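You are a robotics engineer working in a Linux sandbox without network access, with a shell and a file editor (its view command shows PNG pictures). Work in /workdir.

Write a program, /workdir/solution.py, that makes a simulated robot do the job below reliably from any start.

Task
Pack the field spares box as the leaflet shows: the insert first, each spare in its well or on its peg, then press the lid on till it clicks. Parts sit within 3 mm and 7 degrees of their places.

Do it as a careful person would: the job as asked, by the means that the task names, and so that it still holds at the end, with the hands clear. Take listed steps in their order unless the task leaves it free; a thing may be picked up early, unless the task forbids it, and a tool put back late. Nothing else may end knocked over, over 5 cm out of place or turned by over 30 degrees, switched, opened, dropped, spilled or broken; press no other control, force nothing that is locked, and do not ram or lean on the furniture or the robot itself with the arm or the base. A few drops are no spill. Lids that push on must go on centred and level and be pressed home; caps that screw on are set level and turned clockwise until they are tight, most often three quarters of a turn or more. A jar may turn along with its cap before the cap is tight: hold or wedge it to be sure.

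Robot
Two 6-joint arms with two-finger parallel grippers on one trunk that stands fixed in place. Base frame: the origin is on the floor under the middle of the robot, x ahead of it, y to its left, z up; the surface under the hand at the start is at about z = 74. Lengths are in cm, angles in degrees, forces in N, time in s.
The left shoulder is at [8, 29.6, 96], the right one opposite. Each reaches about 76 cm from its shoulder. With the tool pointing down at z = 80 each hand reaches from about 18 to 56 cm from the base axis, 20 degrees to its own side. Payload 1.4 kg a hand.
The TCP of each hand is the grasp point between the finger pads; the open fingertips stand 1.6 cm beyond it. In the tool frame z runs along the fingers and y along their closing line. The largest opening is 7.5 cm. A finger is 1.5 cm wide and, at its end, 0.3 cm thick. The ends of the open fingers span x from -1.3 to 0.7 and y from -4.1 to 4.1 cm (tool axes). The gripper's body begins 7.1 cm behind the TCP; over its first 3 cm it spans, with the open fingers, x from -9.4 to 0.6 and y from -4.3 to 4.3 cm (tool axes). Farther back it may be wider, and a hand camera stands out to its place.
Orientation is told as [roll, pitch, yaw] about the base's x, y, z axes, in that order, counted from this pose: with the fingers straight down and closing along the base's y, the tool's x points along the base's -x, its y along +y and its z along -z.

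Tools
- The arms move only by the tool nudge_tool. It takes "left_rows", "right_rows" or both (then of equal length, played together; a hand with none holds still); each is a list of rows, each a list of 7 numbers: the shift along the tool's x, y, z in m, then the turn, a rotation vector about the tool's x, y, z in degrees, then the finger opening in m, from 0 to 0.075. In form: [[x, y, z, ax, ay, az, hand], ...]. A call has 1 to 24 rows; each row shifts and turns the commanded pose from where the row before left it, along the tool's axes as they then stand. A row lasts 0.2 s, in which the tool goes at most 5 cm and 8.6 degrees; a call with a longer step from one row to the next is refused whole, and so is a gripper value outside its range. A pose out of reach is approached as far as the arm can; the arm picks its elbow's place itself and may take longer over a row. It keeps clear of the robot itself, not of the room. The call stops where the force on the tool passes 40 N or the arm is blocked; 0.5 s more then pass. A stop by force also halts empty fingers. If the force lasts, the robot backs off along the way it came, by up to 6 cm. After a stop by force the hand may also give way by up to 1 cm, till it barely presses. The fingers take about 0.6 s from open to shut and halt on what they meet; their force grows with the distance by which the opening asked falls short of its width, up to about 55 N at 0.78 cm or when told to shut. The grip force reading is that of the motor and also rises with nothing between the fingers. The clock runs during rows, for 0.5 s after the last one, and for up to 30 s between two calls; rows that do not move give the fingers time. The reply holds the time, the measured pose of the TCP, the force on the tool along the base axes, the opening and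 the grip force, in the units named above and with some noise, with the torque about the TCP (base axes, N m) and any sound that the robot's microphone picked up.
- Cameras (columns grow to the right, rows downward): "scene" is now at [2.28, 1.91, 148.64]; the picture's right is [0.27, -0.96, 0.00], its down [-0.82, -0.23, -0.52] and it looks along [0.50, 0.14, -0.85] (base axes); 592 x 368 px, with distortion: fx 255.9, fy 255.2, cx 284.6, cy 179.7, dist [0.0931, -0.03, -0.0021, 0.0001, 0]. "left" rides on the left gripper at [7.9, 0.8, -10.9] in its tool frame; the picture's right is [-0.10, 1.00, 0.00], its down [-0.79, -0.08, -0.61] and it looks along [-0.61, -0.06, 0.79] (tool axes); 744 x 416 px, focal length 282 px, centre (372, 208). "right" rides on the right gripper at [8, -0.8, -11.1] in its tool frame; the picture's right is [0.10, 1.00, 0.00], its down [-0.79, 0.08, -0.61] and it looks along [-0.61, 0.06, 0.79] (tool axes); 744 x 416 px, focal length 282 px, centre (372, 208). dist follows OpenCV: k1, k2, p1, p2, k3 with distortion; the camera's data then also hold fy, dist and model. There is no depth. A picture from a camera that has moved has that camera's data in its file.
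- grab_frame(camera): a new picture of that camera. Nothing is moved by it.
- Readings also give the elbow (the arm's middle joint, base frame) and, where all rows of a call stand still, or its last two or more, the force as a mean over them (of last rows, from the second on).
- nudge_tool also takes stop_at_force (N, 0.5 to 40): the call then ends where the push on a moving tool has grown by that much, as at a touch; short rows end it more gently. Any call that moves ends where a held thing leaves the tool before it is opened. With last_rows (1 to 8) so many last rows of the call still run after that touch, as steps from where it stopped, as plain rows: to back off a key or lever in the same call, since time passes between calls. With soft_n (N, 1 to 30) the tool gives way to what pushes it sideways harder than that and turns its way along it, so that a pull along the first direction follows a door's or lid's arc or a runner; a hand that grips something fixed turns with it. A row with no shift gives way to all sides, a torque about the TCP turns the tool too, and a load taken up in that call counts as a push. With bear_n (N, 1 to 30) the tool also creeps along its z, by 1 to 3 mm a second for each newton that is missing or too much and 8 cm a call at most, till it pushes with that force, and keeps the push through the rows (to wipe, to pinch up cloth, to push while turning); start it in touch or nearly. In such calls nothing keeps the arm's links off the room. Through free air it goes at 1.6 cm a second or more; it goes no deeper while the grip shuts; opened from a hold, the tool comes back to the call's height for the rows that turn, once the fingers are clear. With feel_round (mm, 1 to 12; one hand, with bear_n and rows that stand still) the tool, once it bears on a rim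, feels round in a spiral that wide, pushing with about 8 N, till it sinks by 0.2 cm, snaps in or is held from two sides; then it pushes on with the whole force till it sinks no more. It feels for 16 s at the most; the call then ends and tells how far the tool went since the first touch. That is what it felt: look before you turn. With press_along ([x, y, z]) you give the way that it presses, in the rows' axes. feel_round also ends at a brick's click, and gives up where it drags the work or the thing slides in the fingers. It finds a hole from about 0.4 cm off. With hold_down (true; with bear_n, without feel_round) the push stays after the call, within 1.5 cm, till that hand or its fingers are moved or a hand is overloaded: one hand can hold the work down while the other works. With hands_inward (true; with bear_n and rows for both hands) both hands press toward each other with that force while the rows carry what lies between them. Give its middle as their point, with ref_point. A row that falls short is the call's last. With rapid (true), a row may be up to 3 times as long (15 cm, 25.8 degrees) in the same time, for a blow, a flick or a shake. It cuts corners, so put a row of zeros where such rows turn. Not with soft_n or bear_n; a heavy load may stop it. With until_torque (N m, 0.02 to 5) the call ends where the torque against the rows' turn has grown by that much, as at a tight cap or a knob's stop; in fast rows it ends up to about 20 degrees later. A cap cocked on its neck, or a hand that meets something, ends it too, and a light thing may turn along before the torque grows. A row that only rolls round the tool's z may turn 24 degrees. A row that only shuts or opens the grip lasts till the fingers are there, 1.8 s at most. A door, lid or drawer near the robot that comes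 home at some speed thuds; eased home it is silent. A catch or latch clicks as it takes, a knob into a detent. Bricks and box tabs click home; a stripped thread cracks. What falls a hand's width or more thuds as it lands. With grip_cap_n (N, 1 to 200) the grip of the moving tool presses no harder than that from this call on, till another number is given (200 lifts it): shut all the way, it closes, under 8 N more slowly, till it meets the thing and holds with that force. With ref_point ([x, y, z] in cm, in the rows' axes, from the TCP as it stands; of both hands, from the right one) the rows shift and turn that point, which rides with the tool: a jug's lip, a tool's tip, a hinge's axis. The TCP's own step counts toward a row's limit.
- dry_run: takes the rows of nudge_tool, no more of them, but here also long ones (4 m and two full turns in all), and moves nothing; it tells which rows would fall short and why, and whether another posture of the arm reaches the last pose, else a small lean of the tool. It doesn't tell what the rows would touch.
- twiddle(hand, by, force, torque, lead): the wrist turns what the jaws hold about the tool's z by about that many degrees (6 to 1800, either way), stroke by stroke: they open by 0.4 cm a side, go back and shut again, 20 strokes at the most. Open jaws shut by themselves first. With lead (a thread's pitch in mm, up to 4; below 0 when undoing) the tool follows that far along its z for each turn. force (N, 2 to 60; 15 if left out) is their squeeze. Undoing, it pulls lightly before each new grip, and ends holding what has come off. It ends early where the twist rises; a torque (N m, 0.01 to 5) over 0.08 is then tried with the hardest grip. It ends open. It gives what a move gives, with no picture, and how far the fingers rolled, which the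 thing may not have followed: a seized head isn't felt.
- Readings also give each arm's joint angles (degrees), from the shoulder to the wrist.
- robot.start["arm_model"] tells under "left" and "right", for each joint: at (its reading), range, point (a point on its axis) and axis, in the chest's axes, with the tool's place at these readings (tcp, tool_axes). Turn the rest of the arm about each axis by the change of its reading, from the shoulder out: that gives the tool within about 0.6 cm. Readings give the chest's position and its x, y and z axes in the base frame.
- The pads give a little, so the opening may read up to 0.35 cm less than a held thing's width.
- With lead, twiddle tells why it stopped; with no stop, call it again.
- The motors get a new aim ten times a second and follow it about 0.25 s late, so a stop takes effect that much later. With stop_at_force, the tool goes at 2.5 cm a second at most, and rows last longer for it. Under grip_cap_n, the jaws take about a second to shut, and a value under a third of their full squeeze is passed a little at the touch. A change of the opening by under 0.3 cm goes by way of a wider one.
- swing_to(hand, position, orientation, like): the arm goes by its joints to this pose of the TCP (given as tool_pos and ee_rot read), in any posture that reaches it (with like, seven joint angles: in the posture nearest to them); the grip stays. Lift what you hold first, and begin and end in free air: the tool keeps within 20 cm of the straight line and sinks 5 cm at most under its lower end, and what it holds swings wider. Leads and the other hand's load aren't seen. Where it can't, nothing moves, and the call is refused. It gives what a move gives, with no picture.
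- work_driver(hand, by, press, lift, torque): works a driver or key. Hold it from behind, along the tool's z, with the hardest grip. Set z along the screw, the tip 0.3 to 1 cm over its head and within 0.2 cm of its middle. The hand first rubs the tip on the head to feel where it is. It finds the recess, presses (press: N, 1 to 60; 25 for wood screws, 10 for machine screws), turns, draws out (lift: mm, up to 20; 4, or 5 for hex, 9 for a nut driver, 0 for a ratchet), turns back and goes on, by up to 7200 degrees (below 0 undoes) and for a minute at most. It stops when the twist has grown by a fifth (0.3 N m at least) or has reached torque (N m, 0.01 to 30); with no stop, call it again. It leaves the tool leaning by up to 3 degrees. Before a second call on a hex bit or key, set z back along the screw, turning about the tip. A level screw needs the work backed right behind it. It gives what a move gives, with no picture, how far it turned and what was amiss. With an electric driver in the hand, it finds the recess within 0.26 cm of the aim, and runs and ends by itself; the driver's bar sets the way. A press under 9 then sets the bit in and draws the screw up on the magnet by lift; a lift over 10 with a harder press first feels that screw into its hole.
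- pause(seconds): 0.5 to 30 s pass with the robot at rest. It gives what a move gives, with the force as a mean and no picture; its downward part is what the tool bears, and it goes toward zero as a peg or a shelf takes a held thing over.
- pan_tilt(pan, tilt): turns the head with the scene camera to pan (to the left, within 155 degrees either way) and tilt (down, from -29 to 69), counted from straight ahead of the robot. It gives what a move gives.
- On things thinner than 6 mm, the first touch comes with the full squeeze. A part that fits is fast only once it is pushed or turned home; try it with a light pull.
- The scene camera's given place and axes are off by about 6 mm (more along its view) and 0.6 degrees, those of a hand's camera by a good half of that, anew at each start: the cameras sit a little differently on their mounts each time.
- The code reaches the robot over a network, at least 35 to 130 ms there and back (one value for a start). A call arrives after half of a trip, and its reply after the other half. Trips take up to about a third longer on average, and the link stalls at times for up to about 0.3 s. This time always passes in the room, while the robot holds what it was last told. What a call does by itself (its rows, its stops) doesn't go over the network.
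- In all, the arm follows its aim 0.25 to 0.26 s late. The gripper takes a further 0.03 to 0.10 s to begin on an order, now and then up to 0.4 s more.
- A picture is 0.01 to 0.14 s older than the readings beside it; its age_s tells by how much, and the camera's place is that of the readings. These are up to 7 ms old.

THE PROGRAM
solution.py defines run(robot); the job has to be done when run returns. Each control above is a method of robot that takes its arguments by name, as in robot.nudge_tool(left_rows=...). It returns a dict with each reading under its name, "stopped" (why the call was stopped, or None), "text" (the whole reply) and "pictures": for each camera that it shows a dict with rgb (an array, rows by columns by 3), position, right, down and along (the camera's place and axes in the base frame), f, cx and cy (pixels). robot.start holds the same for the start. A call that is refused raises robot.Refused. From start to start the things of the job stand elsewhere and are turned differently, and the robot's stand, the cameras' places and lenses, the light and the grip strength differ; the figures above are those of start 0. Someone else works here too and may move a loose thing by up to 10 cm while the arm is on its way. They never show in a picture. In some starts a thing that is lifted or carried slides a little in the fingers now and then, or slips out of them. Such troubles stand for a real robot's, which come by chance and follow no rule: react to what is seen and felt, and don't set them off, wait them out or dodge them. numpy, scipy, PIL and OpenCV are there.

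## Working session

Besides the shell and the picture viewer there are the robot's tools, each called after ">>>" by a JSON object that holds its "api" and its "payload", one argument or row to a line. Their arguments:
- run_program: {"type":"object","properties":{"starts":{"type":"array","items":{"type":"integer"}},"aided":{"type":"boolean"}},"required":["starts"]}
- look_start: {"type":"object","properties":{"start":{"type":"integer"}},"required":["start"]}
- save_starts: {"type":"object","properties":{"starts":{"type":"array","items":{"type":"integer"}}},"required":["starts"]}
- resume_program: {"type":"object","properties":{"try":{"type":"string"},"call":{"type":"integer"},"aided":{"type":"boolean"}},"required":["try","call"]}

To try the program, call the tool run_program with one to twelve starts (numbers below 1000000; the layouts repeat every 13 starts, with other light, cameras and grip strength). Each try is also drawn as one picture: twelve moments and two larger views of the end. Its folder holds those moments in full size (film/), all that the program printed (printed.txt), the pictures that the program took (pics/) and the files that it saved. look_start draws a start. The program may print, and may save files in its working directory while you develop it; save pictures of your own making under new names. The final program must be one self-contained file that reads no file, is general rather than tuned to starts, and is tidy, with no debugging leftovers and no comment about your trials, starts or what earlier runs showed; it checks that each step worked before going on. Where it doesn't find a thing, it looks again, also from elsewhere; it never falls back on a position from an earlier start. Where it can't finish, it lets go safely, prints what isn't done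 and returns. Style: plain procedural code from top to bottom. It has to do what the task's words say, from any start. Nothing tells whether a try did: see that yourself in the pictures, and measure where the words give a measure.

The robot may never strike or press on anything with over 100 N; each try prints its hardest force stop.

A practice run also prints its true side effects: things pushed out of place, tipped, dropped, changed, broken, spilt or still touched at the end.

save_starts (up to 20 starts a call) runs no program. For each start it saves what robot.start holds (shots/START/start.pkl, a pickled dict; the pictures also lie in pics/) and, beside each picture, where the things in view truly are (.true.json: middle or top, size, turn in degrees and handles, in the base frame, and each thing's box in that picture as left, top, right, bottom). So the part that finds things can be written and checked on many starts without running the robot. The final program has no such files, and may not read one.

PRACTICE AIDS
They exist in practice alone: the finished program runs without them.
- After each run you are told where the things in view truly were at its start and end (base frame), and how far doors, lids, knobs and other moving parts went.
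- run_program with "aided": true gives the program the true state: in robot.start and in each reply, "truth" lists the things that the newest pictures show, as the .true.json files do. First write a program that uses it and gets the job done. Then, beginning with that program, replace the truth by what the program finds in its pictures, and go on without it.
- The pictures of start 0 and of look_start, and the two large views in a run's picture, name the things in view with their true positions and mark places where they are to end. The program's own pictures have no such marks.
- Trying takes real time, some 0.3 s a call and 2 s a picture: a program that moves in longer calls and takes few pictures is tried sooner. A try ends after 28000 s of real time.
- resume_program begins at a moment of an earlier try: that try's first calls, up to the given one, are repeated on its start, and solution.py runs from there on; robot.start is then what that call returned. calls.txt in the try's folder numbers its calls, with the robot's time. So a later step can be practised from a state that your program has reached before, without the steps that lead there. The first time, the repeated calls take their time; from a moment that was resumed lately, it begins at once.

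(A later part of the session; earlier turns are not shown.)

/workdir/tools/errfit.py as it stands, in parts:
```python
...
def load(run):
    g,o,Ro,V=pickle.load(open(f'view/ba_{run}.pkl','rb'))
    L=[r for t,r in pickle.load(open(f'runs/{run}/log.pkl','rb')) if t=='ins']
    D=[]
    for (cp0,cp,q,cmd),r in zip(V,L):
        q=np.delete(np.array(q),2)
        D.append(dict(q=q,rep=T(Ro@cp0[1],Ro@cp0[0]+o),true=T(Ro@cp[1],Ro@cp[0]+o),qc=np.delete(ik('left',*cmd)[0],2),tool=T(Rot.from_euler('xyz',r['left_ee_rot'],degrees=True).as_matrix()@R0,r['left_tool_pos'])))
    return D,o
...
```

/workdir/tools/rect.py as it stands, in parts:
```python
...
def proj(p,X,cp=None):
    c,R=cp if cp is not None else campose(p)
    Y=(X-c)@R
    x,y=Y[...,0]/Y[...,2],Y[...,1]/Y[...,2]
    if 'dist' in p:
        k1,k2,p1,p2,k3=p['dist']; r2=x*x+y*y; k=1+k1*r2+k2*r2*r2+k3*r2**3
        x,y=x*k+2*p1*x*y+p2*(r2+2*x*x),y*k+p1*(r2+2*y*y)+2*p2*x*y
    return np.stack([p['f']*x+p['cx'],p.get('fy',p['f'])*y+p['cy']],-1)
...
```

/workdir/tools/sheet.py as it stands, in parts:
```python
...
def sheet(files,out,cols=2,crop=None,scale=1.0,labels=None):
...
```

```bash
cd /workdir; cat tools/sheet.py; cat tools/rect.py; cat tools/edge.py; cat tools/errfit2.py; cat ex7.py 2>/dev/null || cat tools/ex7.py
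```

```text
import sys,cv2,numpy as np
def sheet(files,out,cols=2,crop=None,scale=1.0,labels=None):
    ims=[]
    for i,f in enumerate(files):
        im=cv2.imread(f) if isinstance(f,str) else f
        if crop: im=im[crop[1]:crop[3],crop[0]:crop[2]]
        if scale!=1: im=cv2.resize(im,None,fx=scale,fy=scale,interpolation=cv2.INTER_CUBIC)
        im=im.copy()
        cv2.putText(im,labels[i] if labels else str(i),(4,16),0,0.55,(0,255,255),1,cv2.LINE_AA)
        ims.append(im)
    h=max(i.shape[0] for i in ims); w=max(i.shape[1] for i in ims)
    rows=(len(ims)+cols-1)//cols
    S=np.zeros((rows*h,cols*w,3),np.uint8)
    for i,im in enumerate(ims):
        r,c=divmod(i,cols); S[r*h:r*h+im.shape[0],c*w:c*w+im.shape[1]]=im
    cv2.imwrite(out,S)
import numpy as np,cv2
def campose(p): return np.array(p['position'],float),np.array([p['right'],p['down'],p['along']],float).T
def proj(p,X,cp=None):
    c,R=cp if cp is not None else campose(p)
    Y=(X-c)@R
    x,y=Y[...,0]/Y[...,2],Y[...,1]/Y[...,2]
    if 'dist' in p:
        k1,k2,p1,p2,k3=p['dist']; r2=x*x+y*y; k=1+k1*r2+k2*r2*r2+k3*r2**3
        x,y=x*k+2*p1*x*y+p2*(r2+2*x*x),y*k+p1*(r2+2*y*y)+2*p2*x*y
    return np.stack([p['f']*x+p['cx'],p.get('fy',p['f'])*y+p['cy']],-1)
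def rectify(p,c,ex,ey,w,h,s=30,cp=None,grid=True):
    u,v=np.meshgrid(np.arange(-w/2,w/2,1/s),np.arange(h/2,-h/2,-1/s))
    X=np.array(c)+u[...,None]*np.array(ex)+v[...,None]*np.array(ey)
    uv=proj(p,X,cp).astype(np.float32)
    im=cv2.remap(p['rgb'],uv[...,0],uv[...,1],cv2.INTER_CUBIC)[:,:,::-1].copy()
    if grid:
        for a in range(-int(w/2),int(w/2)+1):
            for b in range(-int(h/2),int(h/2)+1):
                cv2.circle(im,(int(round((a+w/2)*s)),int(round((h/2-b)*s))),2 if (a%5==0 and b%5==0) else 0,(0,255,255),-1)
    return im
import numpy as np,cv2,pickle
from scipy.spatial.transform import Rotation as Rot
from scipy.optimize import least_squares
from rect import campose,proj
np.set_printoptions(precision=3,suppress=True,linewidth=170)
def prep(p,s=0.6):
    im=np.sqrt(p['rgb'].astype(np.float32)+8)
    return cv2.GaussianBlur(im,(0,0),s)
def search(im,uv,n,L,step=0.5):
    """edge strength along normals"""
    s=np.arange(-L-1,L+1.01,step); t=np.stack([-n[:,1],n[:,0]],1)
    acc=0
    for k in (-1,0,1):
        X=(uv[:,None]+s[None,:,None]*n[:,None]+k*t[:,None]).astype(np.float32)
        acc=acc+cv2.remap(im,X[...,0],X[...,1],cv2.INTER_CUBIC,borderMode=cv2.BORDER_REPLICATE)
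    g=np.linalg.norm(acc[:,2:]-acc[:,:-2],axis=2)/3/(2*step)
    return s[1:-1],g
def pick(s,g,sig,lo=0.12):
    pk=(g[:,1:-1]>=g[:,:-2])&(g[:,1:-1]>g[:,2:])
    sc=np.minimum(g[:,1:-1],0.8)*pk*np.exp(-0.5*(s[1:-1]/sig)**2)
    i=sc.argmax(1)+1; a=np.arange(len(g))
    l,c,r=g[a,i-1],g[a,i],g[a,i+1]
    d=s[i]+(s[1]-s[0])*0.5*(l-r)/np.minimum(l-2*c+r,-1e-6)
    return d,(c>lo)&(sc.max(1)>0)
def circle(x,y,z,r,n=40):
    a=np.arange(n)*2*np.pi/n
    return np.c_[x+r*np.cos(a),y+r*np.sin(a),np.full(n,z)],np.c_[-np.sin(a),np.cos(a),np.zeros(n)]
def line(a,b,n=20):
    a,b=np.array(a,float),np.array(b,float); t=(np.arange(n)+.5)/n
    return a+t[:,None]*(b-a),np.tile((b-a)/np.linalg.norm(b-a),(n,1))
def rect(x,y,z,w,h,n=20,m=None):
    c=[(x-w/2,y-h/2,z),(x+w/2,y-h/2,z),(x+w/2,y+h/2,z),(x-w/2,y+h/2,z)]
    L=[line(c[i],c[(i+1)%4],n if i%2==0 else (m or n)) for i in range(4)]
    return np.vstack([l[0] for l in L]),np.vstack([l[1] for l in L])
def hit_box(c,P,lo,hi,eps=0.03):
    d=P-c; lo=np.array(lo)+eps; hi=np.array(hi)-eps
    with np.errstate(divide='ignore',invalid='ignore'):
        a=(lo-c)/d; b=(hi-c)/d
    t0=np.minimum(a,b).max(1); t1=np.maximum(a,b).min(1)
    return (t0<t1)&(t0<1)&(t1>0)
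def hit_cyl(c,P,x,y,r,z0,z1,eps=0.02):
    r-=eps; z0+=eps; z1-=eps
    d=P-c; o=c[:2]-[x,y]
    A=(d[:,:2]**2).sum(1); B=d[:,:2]@o; C=o@o-r*r
    D=B*B-A*C; s=np.sqrt(np.maximum(D,0))
    a,b=(z0-c[2])/d[:,2],(z1-c[2])/d[:,2]
    t0=np.maximum((-B-s)/A,np.minimum(a,b)); t1=np.minimum((-B+s)/A,np.maximum(a,b))
    return (D>0)&(t0<t1)&(t0<1)&(t1>0)
def fmask(pics):
    """static gripper mask from a stack of pictures"""
    G=np.array([cv2.cvtColor(p['rgb'],cv2.COLOR_RGB2GRAY) for p in pics]).astype(np.float32)
    return G
def T(R,p):
    M=np.eye(4); M[:3,:3]=R; M[:3,3]=p; return M
def Rz(a): return Rot.from_euler('z',a,degrees=True).as_matrix()
def pert(cp,x,about):
    c,R=cp; D=Rot.from_rotvec(np.radians(x[3:6])).as_matrix()
    return about+D@(c-about)+x[:3],D@R
import sys; sys.path.insert(0,'tools')
from errfit import *
def grav(hand,q):
    tool,A,P,Ms=chain(hand,q)
    s=1 if hand=='left' else -1
    com=[(1,[8,30*s,109],1.5),(2,[20,30*s,127],1.0),(3,[32.5,30*s,123],.47),(4,[32.5,30*s,119],.4),(5,[32,30*s,113],.6)]
    tau=np.zeros(6)
    for k,c,m in com:
        c=(Ms[k]@[*c,1])[:3]
        for j in range(k+1): tau[j]+=A[j]@np.cross(c-P[j],[0,0,-9.81*m])/100
    return tau
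def qfine(hand,d): return np.delete(ik(hand,d['tool'][:3,3],d['tool'][:3,:3])[0],2)
for run in sys.argv[1:]:
    D,o=load(run)
    X=np.linalg.inv(D[0]['tool'])@D[0]['rep']
    for d in D: d['q']=qfine('left',d); d['tau']=grav('left',d['q']); d['e']=np.clip((d['qc']-d['q'])/.3,-1,1)
    names=dict(off=6,mount=6,obj=3,comp=4,play=6,gain=6,base=6,sin=12)
    sig=dict(off=5,mount=.5,obj=.15,comp=.3,play=1,gain=2,base=2,sin=2)
    B=['off','mount','obj','play']
    for use in (B,B+['comp'],B+['base'],B+['comp','base'],B+['comp','gain'],B+['comp','base','sin']):
        def unpack(x):
            p={k:np.zeros(n) for k,n in names.items()}; i=0
            for k in use: p[k]=x[i:i+names[k]]; i+=names[k]
            return p
        def res(x,prior=True):
            p=unpack(x); out=[]
            W=T(Rz(p['obj'][2]),o+[*p['obj'][:2]/4,0])@T(np.eye(3),-o)
            for d in D:
                q=d['q']+p['off']+np.r_[0,p['comp'],0]*d['tau']+p['play']*d['e']+p['gain']*np.radians(d['q']-[0,40,70,60,90,0])+p['sin'][:6]*np.sin(np.radians(d['q']))+p['sin'][6:]*np.cos(np.radians(d['q']))
                M=T(rv(p['base'][3:]),p['base'][:3])@chain('left',q)[0]@X@T(rv(p['mount'][3:]),p['mount'][:3])
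                tr=W@d['true']
                a=np.linalg.inv(X)[:,3]
                out.append(np.r_[((M-tr)@a)[:3]/0.03,np.degrees(Rot.from_matrix(M[:3,:3]@tr[:3,:3].T).as_rotvec())/0.15])
            out=np.array(out)
            if not prior: return out*[.03,.03,.03,.15,.15,.15]
            return np.r_[out.ravel(),np.concatenate([p[k]/sig[k] for k in use])]
        x=np.zeros(sum(names[k] for k in use))
        for it in range(3):
            r=res(x); J=np.array([(res(x+1e-4*e)-r)/1e-4 for e in np.eye(len(x))]).T; x=x-np.linalg.lstsq(J,r,rcond=None)[0]
        p=unpack(x); print(run,'rms',res(x,False).std(0)); print('    ',' '.join(f'{k} {p[k].round(2)}' for k in use))
def run(robot):
    e=Ex(robot)
    e.go('left',[22,48,96],ori(25,5)); e.go('right',[22,-48,96],ori(-25,5))
    e.r=robot.pan_tilt(pan=12,tilt=56)
    e.snap('scene','scene')
    for h,s in (('left',1),('right',-1)):
        for p,yaw,t in (([30,17,95],-10,5),([39,17,94],-10,15),([49,17,93],-10,20),([57,17,91],-10,28),([46,6,92],-55,18),([46,24,92],45,15)):
            e.go(h,[p[0],p[1]*s,p[2]],ori(yaw*s,t),still=1); e.snap(h,'survey')
        e.go(h,[22,48*s,96],ori(25*s,5))
    p,R=np.array([25,48,94.]),ori(25,10)
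    e.r=robot.swing_to(hand='left',position=p.tolist(),orientation=eul(R)); e.cmd['left']=(p,R); print(e.err('left'),e.r['clock'])
    e.go('left',p+[3,0,0],R); print(e.err('left')); e.go('left',p,R); print(e.err('left'),e.r['clock'])
    e.r=robot.swing_to(hand='left',position=p.tolist(),orientation=eul(R)); print(e.err('left'),e.r['clock'])
    dump()
```

```bash
cd /workdir; cat tools/errfit.py | head -40; cat tools/ba_ins.py | head -60; export OMP_NUM_THREADS=1; cat > /tmp/a.py <<'E'
import sys; sys.path.insert(0,'tools')
import pickle,cv2,numpy as np
from sheet import sheet
for s in (0,):
    L=pickle.load(open(f'runs/010_start{s}/log.pkl','rb'))
    ims=[]
    for tag,d in L:
        if tag=='start': continue
        for k,p in d['pictures'].items(): ims.append(p['rgb'][:,:,::-1])
    sheet(ims[1:7],'view/s010_a.png',2); sheet(ims[7:],'view/s010_b.png',2)
    cv2.imwrite('view/s010_c.png',cv2.resize(ims[0],None,fx=2.4,fy=2.4,interpolation=cv2.INTER_CUBIC))
    print(L[0][1].keys()); print(L[1][1]['truth'])
E
python3 /tmp/a.py
```

```text
import sys; sys.path.insert(0,'tools')
from edge import *; from kin import ik,R0
def rv(v): return Rot.from_rotvec(np.radians(v)).as_matrix()
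def chain(hand,q):
    s=1 if hand=='left' else -1
    ax=np.array([[0,0,-s],[0,1,0],[0,1,0],[0,1,0],[s,0,0],[0,0,s]],float)
    pt=np.array([[6,30*s,96],[8,30*s,96],[8,30*s,122.4],[32.5,30*s,128.4],[32.5,30*s,121],[32.5,30*s,121]],float)
    d=np.array(q)-[0,0,90,90,90,0]
    M=np.eye(4); Ms=[];A=[];P=[]
    for j in range(6):
        A.append(M[:3,:3]@ax[j]); P.append(M[:3,:3]@pt[j]+M[:3,3])
        D=rv(ax[j]*d[j]); M=M@T(D,pt[j]-D@pt[j]); Ms.append(M)
    return M@T(R0,[28.1,30*s,104.37]),np.array(A),np.array(P),Ms
def load(run):
    g,o,Ro,V=pickle.load(open(f'view/ba_{run}.pkl','rb'))
    L=[r for t,r in pickle.load(open(f'runs/{run}/log.pkl','rb')) if t=='ins']
    D=[]
    for (cp0,cp,q,cmd),r in zip(V,L):
        q=np.delete(np.array(q),2)
        D.append(dict(q=q,rep=T(Ro@cp0[1],Ro@cp0[0]+o),true=T(Ro@cp[1],Ro@cp[0]+o),qc=np.delete(ik('left',*cmd)[0],2),tool=T(Rot.from_euler('xyz',r['left_ee_rot'],degrees=True).as_matrix()@R0,r['left_tool_pos'])))
    return D,o
if __name__=='__main__':
  for run in sys.argv[1:]:
    D,o=load(run)
    for d in D:
        X=np.linalg.inv(d['tool'])@d['rep']
        tt=d['true']@np.linalg.inv(X)
        print(d['q'].round(0),'tcp err',(tt[:3,3]-d['tool'][:3,3]).round(2),'rot',np.degrees(Rot.from_matrix(tt[:3,:3]@d['tool'][:3,:3].T).as_rotvec()).round(2), 'fk',(chain('left',d['q'])[0][:3,3]-d['tool'][:3,3]).round(2)) if d is D[0] or run==sys.argv[1] else None
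    print(X)
import sys; sys.path.insert(0,'tools')
from edge import *; from sheet import sheet
from scipy.sparse import lil_matrix
GM={'left':[(292,170),(306,180),(306,333),(364,331),(364,298),(448,292),(432,160),(446,160),(470,198),(538,248),(584,304),(530,416),(222,416),(222,370),(165,306)],
    'right':[(300,158),(308,170),(292,300),(374,302),(376,338),(438,340),(440,180),(454,172),(588,312),(525,375),(525,416),(200,416),(140,312),(200,245),(275,192)]}
def gmask(h):
    m=np.zeros((416,744),np.uint8); cv2.fillPoly(m,[np.array(GM[h])],1); m=cv2.dilate(m,np.ones((9,9),np.uint8))
    m[:4]=m[-4:]=1; m[:,:4]=m[:,-4:]=1
    return m
G=dict(W=20.1,H=11.7,top=1.4,
 w0x=-7.1,w0y=2.6,w0r=2.15,w1x=-2.0,w1y=3.4,w1r=1.35,w2x=7.2,w2y=2.9,w2r=1.9,w3x=-8.3,w3y=-3.4,w3r=.8,w4x=-5,w4y=-3.5,w4r=.8,w5x=-.9,w5y=-3.7,w5r=1.15,floor=0.1,
 p0x=2.35,p0y=3.4,p0r=.75,p0h=2.8,p1x=3.55,p1y=-3.5,p1r=.4,p1h=2.9,p2x=7.6,p2y=-3.6,p2r=.4,p2h=2.9,
 rx=-0.3,ry=-0.3,rw=3.4,rh=.9,rt=4.0,
 lx=0,ly=13.9,lW=21,lH=12.6,ltop=1.1,hx=0,hy=0,hw=5.0,hh=1.3,ht=2.7,f=281.9,cx=372,cy=208,k1=0)
def model(g,c):
    E=[]
    E.append(rect(0,0,g['top'],g['W'],g['H'],30,20))
    b=rect(0,0,0,g['W'],g['H'],20,12); E.append(b)
    for i in range(6): E.append(circle(g[f'w{i}x'],g[f'w{i}y'],g['top'],g[f'w{i}r'],30))
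    for i in range(3): E.append(circle(g[f'w{i}x'],g[f'w{i}y'],g['floor'],g[f'w{i}r'],30))
    for i in range(3):
        x,y,r,h=[g[f'p{i}{k}'] for k in 'xyrh']
        E.append(circle(x,y,h,r,16))
        d=c[:2]-[x,y]; D=np.linalg.norm(d); a=np.arctan2(d[1],d[0]); b=np.arccos(min(1,r/D))
        for s in (1,-1):
            q=(x+r*np.cos(a+s*b),y+r*np.sin(a+s*b)); E.append(line((*q,g['top']+.2),(*q,h-.2),5))
    E.append(rect(g['rx'],g['ry'],g['rt'],g['rw'],g['rh'],8,3))
    for sx in (1,-1):
        for sy in (1,-1):
            q=(g['rx']+sx*g['rw']/2,g['ry']+sy*g['rh']/2); E.append(line((*q,g['top']+.2),(*q,g['rt']-.2),5))
    E.append(rect(g['lx'],g['ly'],g['ltop'],g['lW'],g['lH'],20,12))
    E.append(rect(g['lx']+g['hx'],g['ly']+g['hy'],g['ht'],g['hw'],g['hh'],8,3))
    E.append(rect(g['lx']+g['hx'],g['ly']+g['hy'],g['ltop'],g['hw'],g['hh'],8,3))
    return np.vstack([e[0] for e in E]),np.vstack([e[1] for e in E]),np.concatenate([[i]*len(e[0]) for i,e in enumerate(E)])
def visible(g,c,P,k):
    v=np.ones(len(P),bool)
    v&=~(hit_box(c,P,[-g['W']/2,-g['H']/2,0],[g['W']/2,g['H']/2,g['top']])&((k<8)|(k>10)))
    for i in range(3):
        t=(g['top']-c[2])/(P[:,2]-c[2]); X=c+t[:,None]*(P-c)
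        v&=~((k==8+i)&(np.hypot(X[:,0]-g[f'w{i}x'],X[:,1]-g[f'w{i}y'])>g[f'w{i}r']-.25))
        v&=~hit_cyl(c,P,g[f'p{i}x'],g[f'p{i}y'],g[f'p{i}r'],0,g[f'p{i}h'])
    v&=~hit_box(c,P,[g['rx']-g['rw']/2,g['ry']-g['rh']/2,0],[g['rx']+g['rw']/2,g['ry']+g['rh']/2,g['rt']])
    x,y=g['lx']+g['hx'],g['ly']+g['hy']
    v&=~hit_box(c,P,[x-g['hw']/2,y-g['hh']/2,0],[x+g['hw']/2,y+g['hh']/2,g['ht']])
    return v
def cam(g): return dict(f=g['f'],cx=g['cx'],cy=g['cy'],dist=[g['k1'],0,0,0,0])
def measure(V,g,L,sig):
    c=V['cp'][0]; P,Tn,k=model(g,c)
    uv=proj(cam(g),P,V['cp']); t=proj(cam(g),P+.01*Tn,V['cp'])-uv; t/=np.linalg.norm(t,axis=1)[:,None]; n=np.c_[-t[:,1],t[:,0]]
    v=visible(g,c,P,k)&(((P-c)@V['cp'][1])[:,2]>2)
    ij=np.clip(uv.round().astype(int),0,[743,415]); v&=V['mask'][ij[:,1],ij[:,0]]==0
    s,gr=search(V['im'],uv[v],n[v],L); d,okk=pick(s,gr,sig)
    idx=np.nonzero(v)[0][okk]
    V['m']=(idx,uv[idx]+d[okk,None]*n[idx],n[idx]); V['k']=k[idx]
def resid(V,g,cp):
    idx,q,n=V['m']; P=model(g,cp[0])[0][idx]
    return ((proj(cam(g),P,cp)-q)*n).sum(1)
def fitview(V,g,sched):
    for L,sig in sched:
        measure(V,g,L,sig)
dict_keys(['stopped', 'text', 'clock', 'left_tool_pos', 'left_ee_rot', 'left_wrist_force', 'left_moment', 'left_grip_width', 'left_gripper_force', 'left_joint angles', 'left_elbow', 'right_tool_pos', 'right_ee_rot', 'right_wrist_force', 'right_moment', 'right_grip_width', 'right_gripper_force', 'right_joint angles', 'right_elbow', 'chest position', 'chest axes', 'head pan, tilt', 'truth', 'pictures', 'arm_model'])
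[{'name': 'field spares box', 'centre': [53.0, 17.5, 76.9], 'size': [21.0, 12.6, 5.8], 'yaw': 85.0, 'tilt': 0, 'foot_top_z': [74.0, 79.8]}, {'name': 'moulded insert', 'centre': [50.7, 45.7, 76.4], 'size': [20.1, 11.7, 4.0], 'yaw': -88.0, 'tilt': 0, 'foot_top_z': [74.4, 78.4]}, {'name': 'starter cord reel', 'centre': [67.6, 21.1, 75.5], 'size': [4.2, 4.2, 3.1], 'yaw': 146.0, 'tilt': 0, 'foot_top_z': [74.0, 77.1]}, {'name': 'fuel filter', 'centre': [38.3, 19.8, 75.8], 'size': [1.5, 1.5, 3.7], 'yaw': -47.0, 'tilt': 0, 'foot_top_z': [74.0, 77.7]}, {'name': 'fuel filter', 'centre': [51.6, -12.8, 76.2], 'size': [1.5, 1.5, 3.7], 'yaw': -25.0, 'tilt': 0, 'foot_top_z': [74.4, 78.1]}, {'name': 'mixing oil shot', 'centre': [57.6, -5.8, 76.4], 'size': [2.6, 2.6, 4.0], 'yaw': -89.0, 'tilt': 0, 'foot_top_z': [74.4, 78.4]}, {'name': 'gear grease pot', 'centre': [69.7, -3.6, 75.6], 'size': [3.6, 3.6, 3.2], 'yaw': -95.0, 'tilt': 0, 'foot_top_z': [74.0, 77.2]}, {'name': 'fuel primer', 'centre': [42.4, -17.7, 75.5], 'size': [2.2, 2.2, 3.1], 'yaw': 64.0, 'tilt': 0, 'foot_top_z': [74.0, 77.1]}, {'name': 'rim sprocket', 'centre': [40.5, -9.6, 74.6], 'size': [3.3, 3.3, 1.3], 'yaw': 123.0, 'tilt': 0, 'foot_top_z': [74.0, 75.3]}, {'name': 'long cover nut', 'centre': [39.8, 10.8, 74.8], 'size': [1.9, 1.6, 1.6], 'yaw': 114.0, 'tilt': 0, 'foot_top_z': [74.0, 75.6]}, {'name': 'long cover nut', 'centre': [42.6, -22.0, 74.8], 'size': [1.9, 1.6, 1.6], 'yaw': -168.0, 'tilt': 0, 'foot_top_z': [74.0, 75.6]}, {'name': 'spares box lid', 'centre': [64.5, 46.0, 75.7], 'size': [21.0, 12.6, 2.7], 'yaw': -88.0, 'tilt': 0, 'foot_top_z': [74.4, 77.1]}, {'name': 'lid tray', 'centre': [57.6, 45.9, 74.6], 'size': [24.0, 29.0, 1.2], 'yaw': -88.0, 'tilt': 0, 'foot_top_z': [74.0, 75.2]}, {'name': 'orange t-shirt', 'centre':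 [53.1, 67.4, 77.6], 'corners': [[44.6, 73.9, 74.9], [45.9, 62.6, 75.3], [62.3, 62.0, 75.3], [62.2, 72.7, 74.7]], 'top_z': 84.7, 'own_corners': [[45.3, 72.0, 74.6], [62.2, 72.7, 74.7], [58.3, 68.7, 74.6], [50.5, 66.8, 74.5]], 'lies_open': 0.18, 'neck': [61.9, 64.0, 75.7]}]
```

View /workdir/view/s010_a.png

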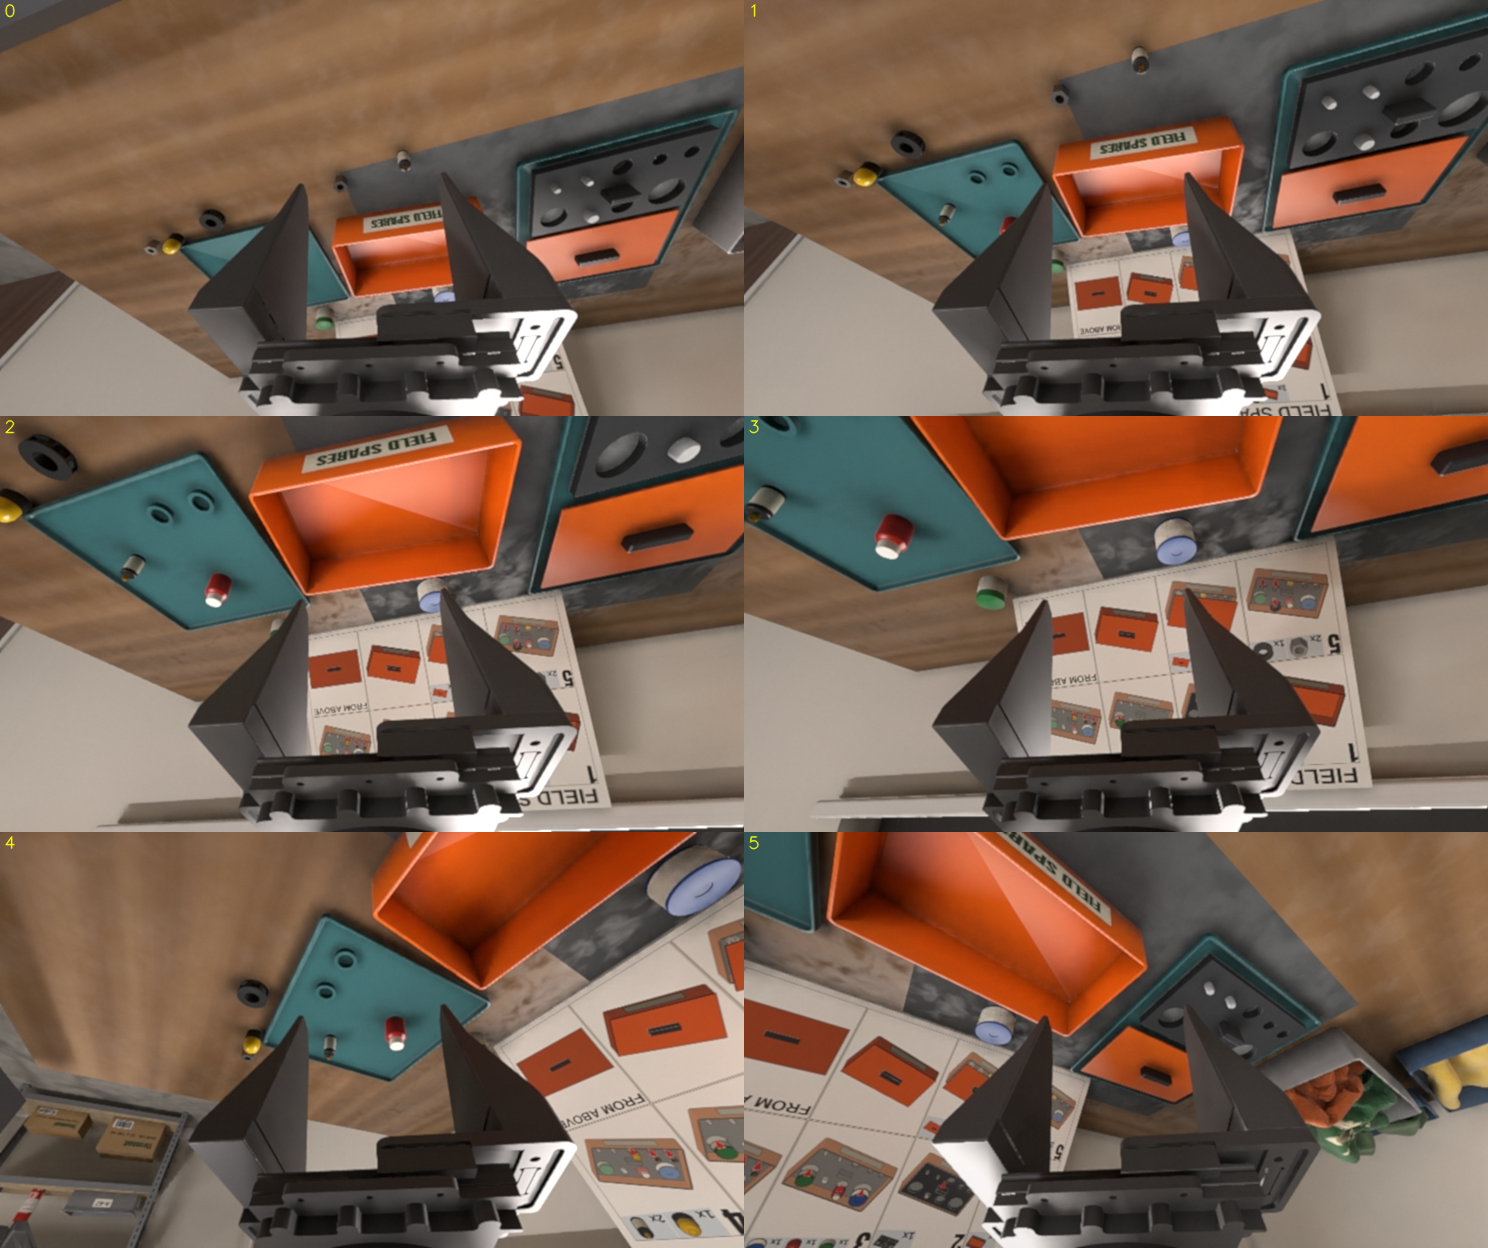

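View /workdir/view/s010_c.png

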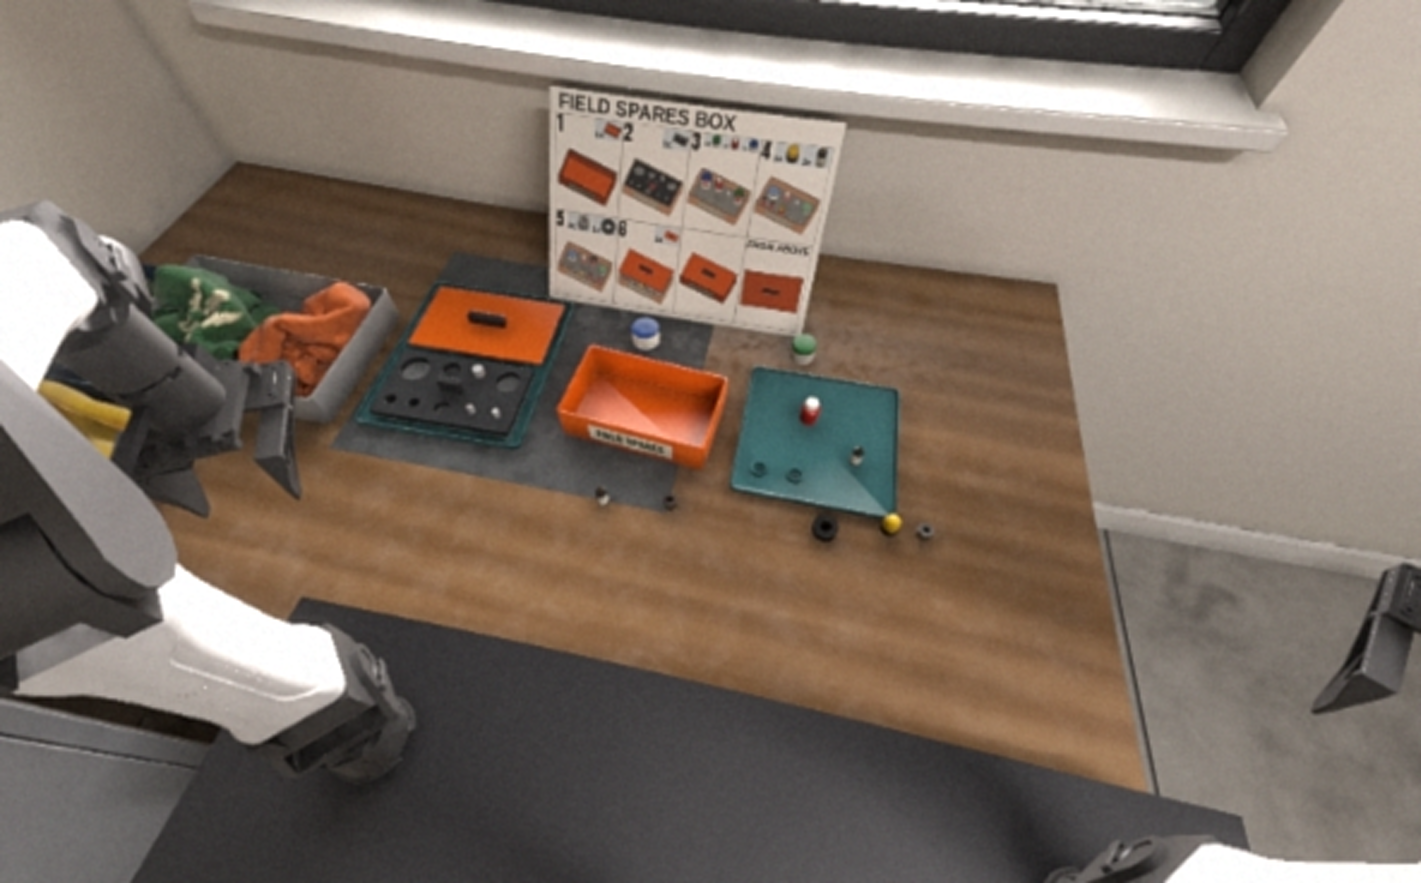

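```bash
cd /workdir; export OMP_NUM_THREADS=1; cat > /tmp/a.py <<'E'
import sys; sys.path.insert(0,'tools')
import pickle,cv2,numpy as np
L=pickle.load(open(f'runs/010_start0/log.pkl','rb'))
d=L[3][1]
for k,v in d.items():
    if k not in('pictures','truth','text','cmd'): print(k,v)
print({k:v for k,v in d['pictures']['left'].items() if k!='rgb'})
print({k:v for k,v in L[1][1]['pictures']['scene'].items() if k!='rgb'})
print(L[0][1]['arm_model']['left'])
for r in ('005_start1','006_start1','006_start5','007_start5'):
    L=pickle.load(open(f'runs/{r}/log.pkl','rb')); print(r,[(t,list(d.get('pictures',{}))) for t,d in L][:70])
E
python3 /tmp/a.py | cut -c1-1500; ls view
```

```text
stopped None
clock 10.0
left_tool_pos [37.7, 17.0, 94.06]
left_ee_rot [-0.6, -13.4, -9.6]
left_wrist_force [-3.5, 0.2, -0.9]
left_moment [0.01, 0.06, 0.01]
left_grip_width 7.49
left_gripper_force 0.1
left_joint angles [21.9, 13.0, 0.0, 98.2, 55.6, 92.2, 12.0]
left_elbow [13.39, 27.01, 121.7]
right_tool_pos [21.79, -48.07, 95.93]
right_ee_rot [-0.6, -3.6, -24.8]
right_wrist_force [1.6, 0.3, -0.8]
right_moment [0.0, 0.05, -0.06]
right_grip_width 7.49
right_gripper_force 0.1
right_joint angles [-45.7, -1.2, 0.0, 110.0, 67.7, 89.3, -20.8]
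right_elbow [7.01, -31.01, 122.37]
left joints allow a turn about the tool's z of [130.0, -110.0]
chest position [0.0, -0.01, 96.0]
chest axes [[1.0, 0.0, 0.0], [0.0, 1.0, 0.0], [0.0, 0.0, 1.0]]
head pan, tilt [12.0, 55.9]
taken 
{'position': array([ 27.82,  19.54, 102.76]), 'right': array([0.2632, 0.9647, 0.0109]), 'down': array([ 0.603 , -0.1733,  0.7787]), 'along': array([ 0.7531, -0.1984, -0.6273]), 'f': 281.9, 'cx': 372.0, 'cy': 208.0, 'age_s': 0.082}
{'position': array([  2.67,   1.55, 148.96]), 'right': array([ 0.2087, -0.978 ,  0.    ]), 'down': array([-0.8102, -0.1729, -0.5601]), 'along': array([ 0.5478,  0.1169, -0.8284]), 'f': 255.9, 'cx': 284.6, 'cy': 179.7, 'fy': 255.2, 'dist': array([ 0.0931, -0.03  , -0.0021,  0.0001,  0.    ]), 'model': 'radial', 'age_s': 0.087}
{'at': [12.08, 7.68, 0.0, 99.39, 72.01, 90.1, 11.62], 'range': [[-148.0, 173.0], [-88.0, 118.0], [0.0, 0.0], [2.0, 175.0], [-88.0, 88.0], [2.0, 178.0], [-118.0, 118.0]], 'point': [[6.0, 30.0, -4.09], [7.96, 29.58, 0.0], [7.96, 29.58, 0.0], [11.41, 28.84, 26.16], [36.03, 23.57, 24.7], [40.01, 22.72, 17.37], [36.2, 23.54, 13.78]], 'axis': [[0.0, 0.0, -1.0], [0.2092, 0.9779, 0.0], [0.0, 0.0, 0.0], [0.2092, 0.9779, 0.0], [0.2092, 0.9779, 0.0], [0.9777, -0.2092, 0.016], [-0.016, 0.0017, 0.9999]], 'slides': [False, False, False, False, False, False, False], 'tcp': [32.02, 23.56, 0.61], 'tool_axes': [[-0.9998, 0.008, -0.016], [0.0081, 1.0, -0.0016], [0.016, -0.0017, -0.9999]]}
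005_start1 [('start', ['scene', 'right', 'left']), ('scene', ['scene']), ('ins', ['left']), ('ins', ['left']), ('ins', ['left']), ('ins', ['left']), ('ins', ['left']), ('ins', ['left']), ('ins', ['left']), ('ins', ['left']), ('ins', ['left']), ('ins', ['left']), ('ins', ['left']), ('ins', ['left']), ('ins', ['left']), ('ins', ['left']), ('ins', ['left']), ('ins', ['left']), ('ins', ['left']), ('ins', ['left']), ('ins', ['left']), ('ins', ['left']), ('ins', ['left']), ('ins', ['left']), ('ins', ['left']), ('ins', ['left']), ('ins', ['left']), ('ins', ['left']), ('ins', ['left']), ('ins', ['left']), ('ins', ['left']), ('ins', ['left']), ('box', ['left']), ('box', ['left']), ('box', ['left']), ('box', ['left']), ('box', ['left']), ('box', ['left']), ('box', ['left']), ('box', ['left']), ('box', ['left']), ('box', ['left']), ('box', ['left']), ('box', ['left']), ('box', ['right']), ('box', ['right']), ('box', ['right']), ('box', ['right']), ('box', ['right']), ('box', ['right']), ('box', ['right']), ('box', ['right']), ('box', ['right']), ('box', ['right']), ('box', ['right']), ('box', ['right'])]
006_start1 [('start', ['scene', 'right', 'left']), ('fuel filter60', ['left']), ('fuel primer60', ['left']), ('rim sprocket60', ['left']), ('rim sprocket30', ['left']), ('long cover nut60', ['left']), ('long cover nut30', ['left']), ('long cover nut0', ['left']), ('fuel filter60', ['right']), ('fuel filter30', ['right']), ('fuel filter0', ['right']), ('mixing oil shot60', ['right']), ('mixing oil shot30', ['right']), ('gear grease pot60', ['right']), ('fuel primer60', ['right']), ('fuel primer30', ['right']), ('rim sprocket60', ['right']), ('rim sprocket30', ['right']), ('long cover nut60', ['right']), ('long cover nut30', ['right']), ('long cover nut0', ['right']), ('g', ['left']),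 ('g', ['right']), ('g', ['left']), ('g', ['right']), ('g', ['left']), ('g', ['right']), ('g', ['left']), ('g', ['right']), ('finger', ['right']), ('finger', ['right']), ('finger', ['right']), ('finger', ['right']), ('finger', ['right']), ('finger', ['right'])]
006_start5 [('start', ['scene', 'right', 'left']), ('fuel filter60', ['left']), ('mixing oil shot60', ['left']), ('fuel primer60', ['left']), ('rim sprocket60', ['left']), ('long cover nut60', ['left']), ('starter cord reel60', ['right']), ('starter cord reel30', ['right']), ('starter cord reel0', ['right']), ('fuel filter60', ['right']), ('fuel filter30', ['right']), ('fuel filter0', ['right']), ('mixing oil shot60', ['right']), ('fuel primer60', ['right']), ('fuel primer30', ['right']), ('long cover nut60', ['right']), ('long cover nut60', ['right']), ('long cover nut30', ['right']), ('long cover nut0', ['right']), ('g', ['left']), ('g', ['right']), ('g', ['left']), ('g', ['right']), ('g', ['left']), ('g', ['right']), ('g', ['left']), ('g', ['right']), ('finger', ['right']), ('finger', ['right']), ('finger', ['right']), ('finger', ['right']), ('finger', ['right']), ('finger', ['right'])]
007_start5 [('start', ['scene', 'right', 'left']), ('fuel filter55', ['left']), ('fuel filter30', ['left']), ('fuel filter55', ['left']), ('mixing oil shot55', ['left']), ('fuel primer55', ['left']), ('rim sprocket55', ['left']), ('long cover nut55', ['left']), ('starter cord reel55', ['right']), ('starter cord reel30', ['right']), ('starter cord reel0', ['right']), ('fuel filter55', ['right']), ('fuel filter30', ['right']), ('fuel filter0', ['right']), ('mixing oil shot55', ['right']), ('fuel primer55', ['right']), ('fuel primer30', ['right']), ('long cover nut55', ['right']), ('long cover nut55', ['right']), ('long cover nut30',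 ['right']), ('long cover nut0', ['right']), ('finger', ['right']), ('finger', ['right']), ('finger', ['right']), ('finger', ['right']), ('finger', ['right'])]
a.png
b.png
ba_005_start1.pkl
ba_005_start5.pkl
s010_a.png
s010_b.png
s010_c.png
```

```bash
cd /workdir; export OMP_NUM_THREADS=1; cat > /tmp/a.py <<'E'
import sys; sys.path.insert(0,'tools')
import pickle,cv2,numpy as np
from sheet import sheet
from rect import proj
ims=[];lab=[]
for r in ('007_start5','006_start1'):
    L=pickle.load(open(f'runs/{r}/log.pkl','rb'))
    for t,d in L:
        if t in('start','g','finger'): continue
        nm=t.rstrip('0123456789'); p=list(d['pictures'].values())[0]
        c=[np.array(x['centre']) for x in d['truth'] if x['name']==nm]
        if not c: continue
        c=min(c,key=lambda x:np.linalg.norm(x-p['position']))
        u,v=proj(p,c).astype(int); im=cv2.copyMakeBorder(p['rgb'][:,:,::-1],100,100,100,100,cv2.BORDER_CONSTANT)
        if not(0<u<744 and 0<v<416): continue
        ims.append(im[v+100-62:v+100+62,u+100-62:u+100+62]); lab.append(t)
sheet(ims[:36],'view/a.png',8,scale=1.9,labels=lab)
E
python3 /tmp/a.py
```

```text
(no output)
```

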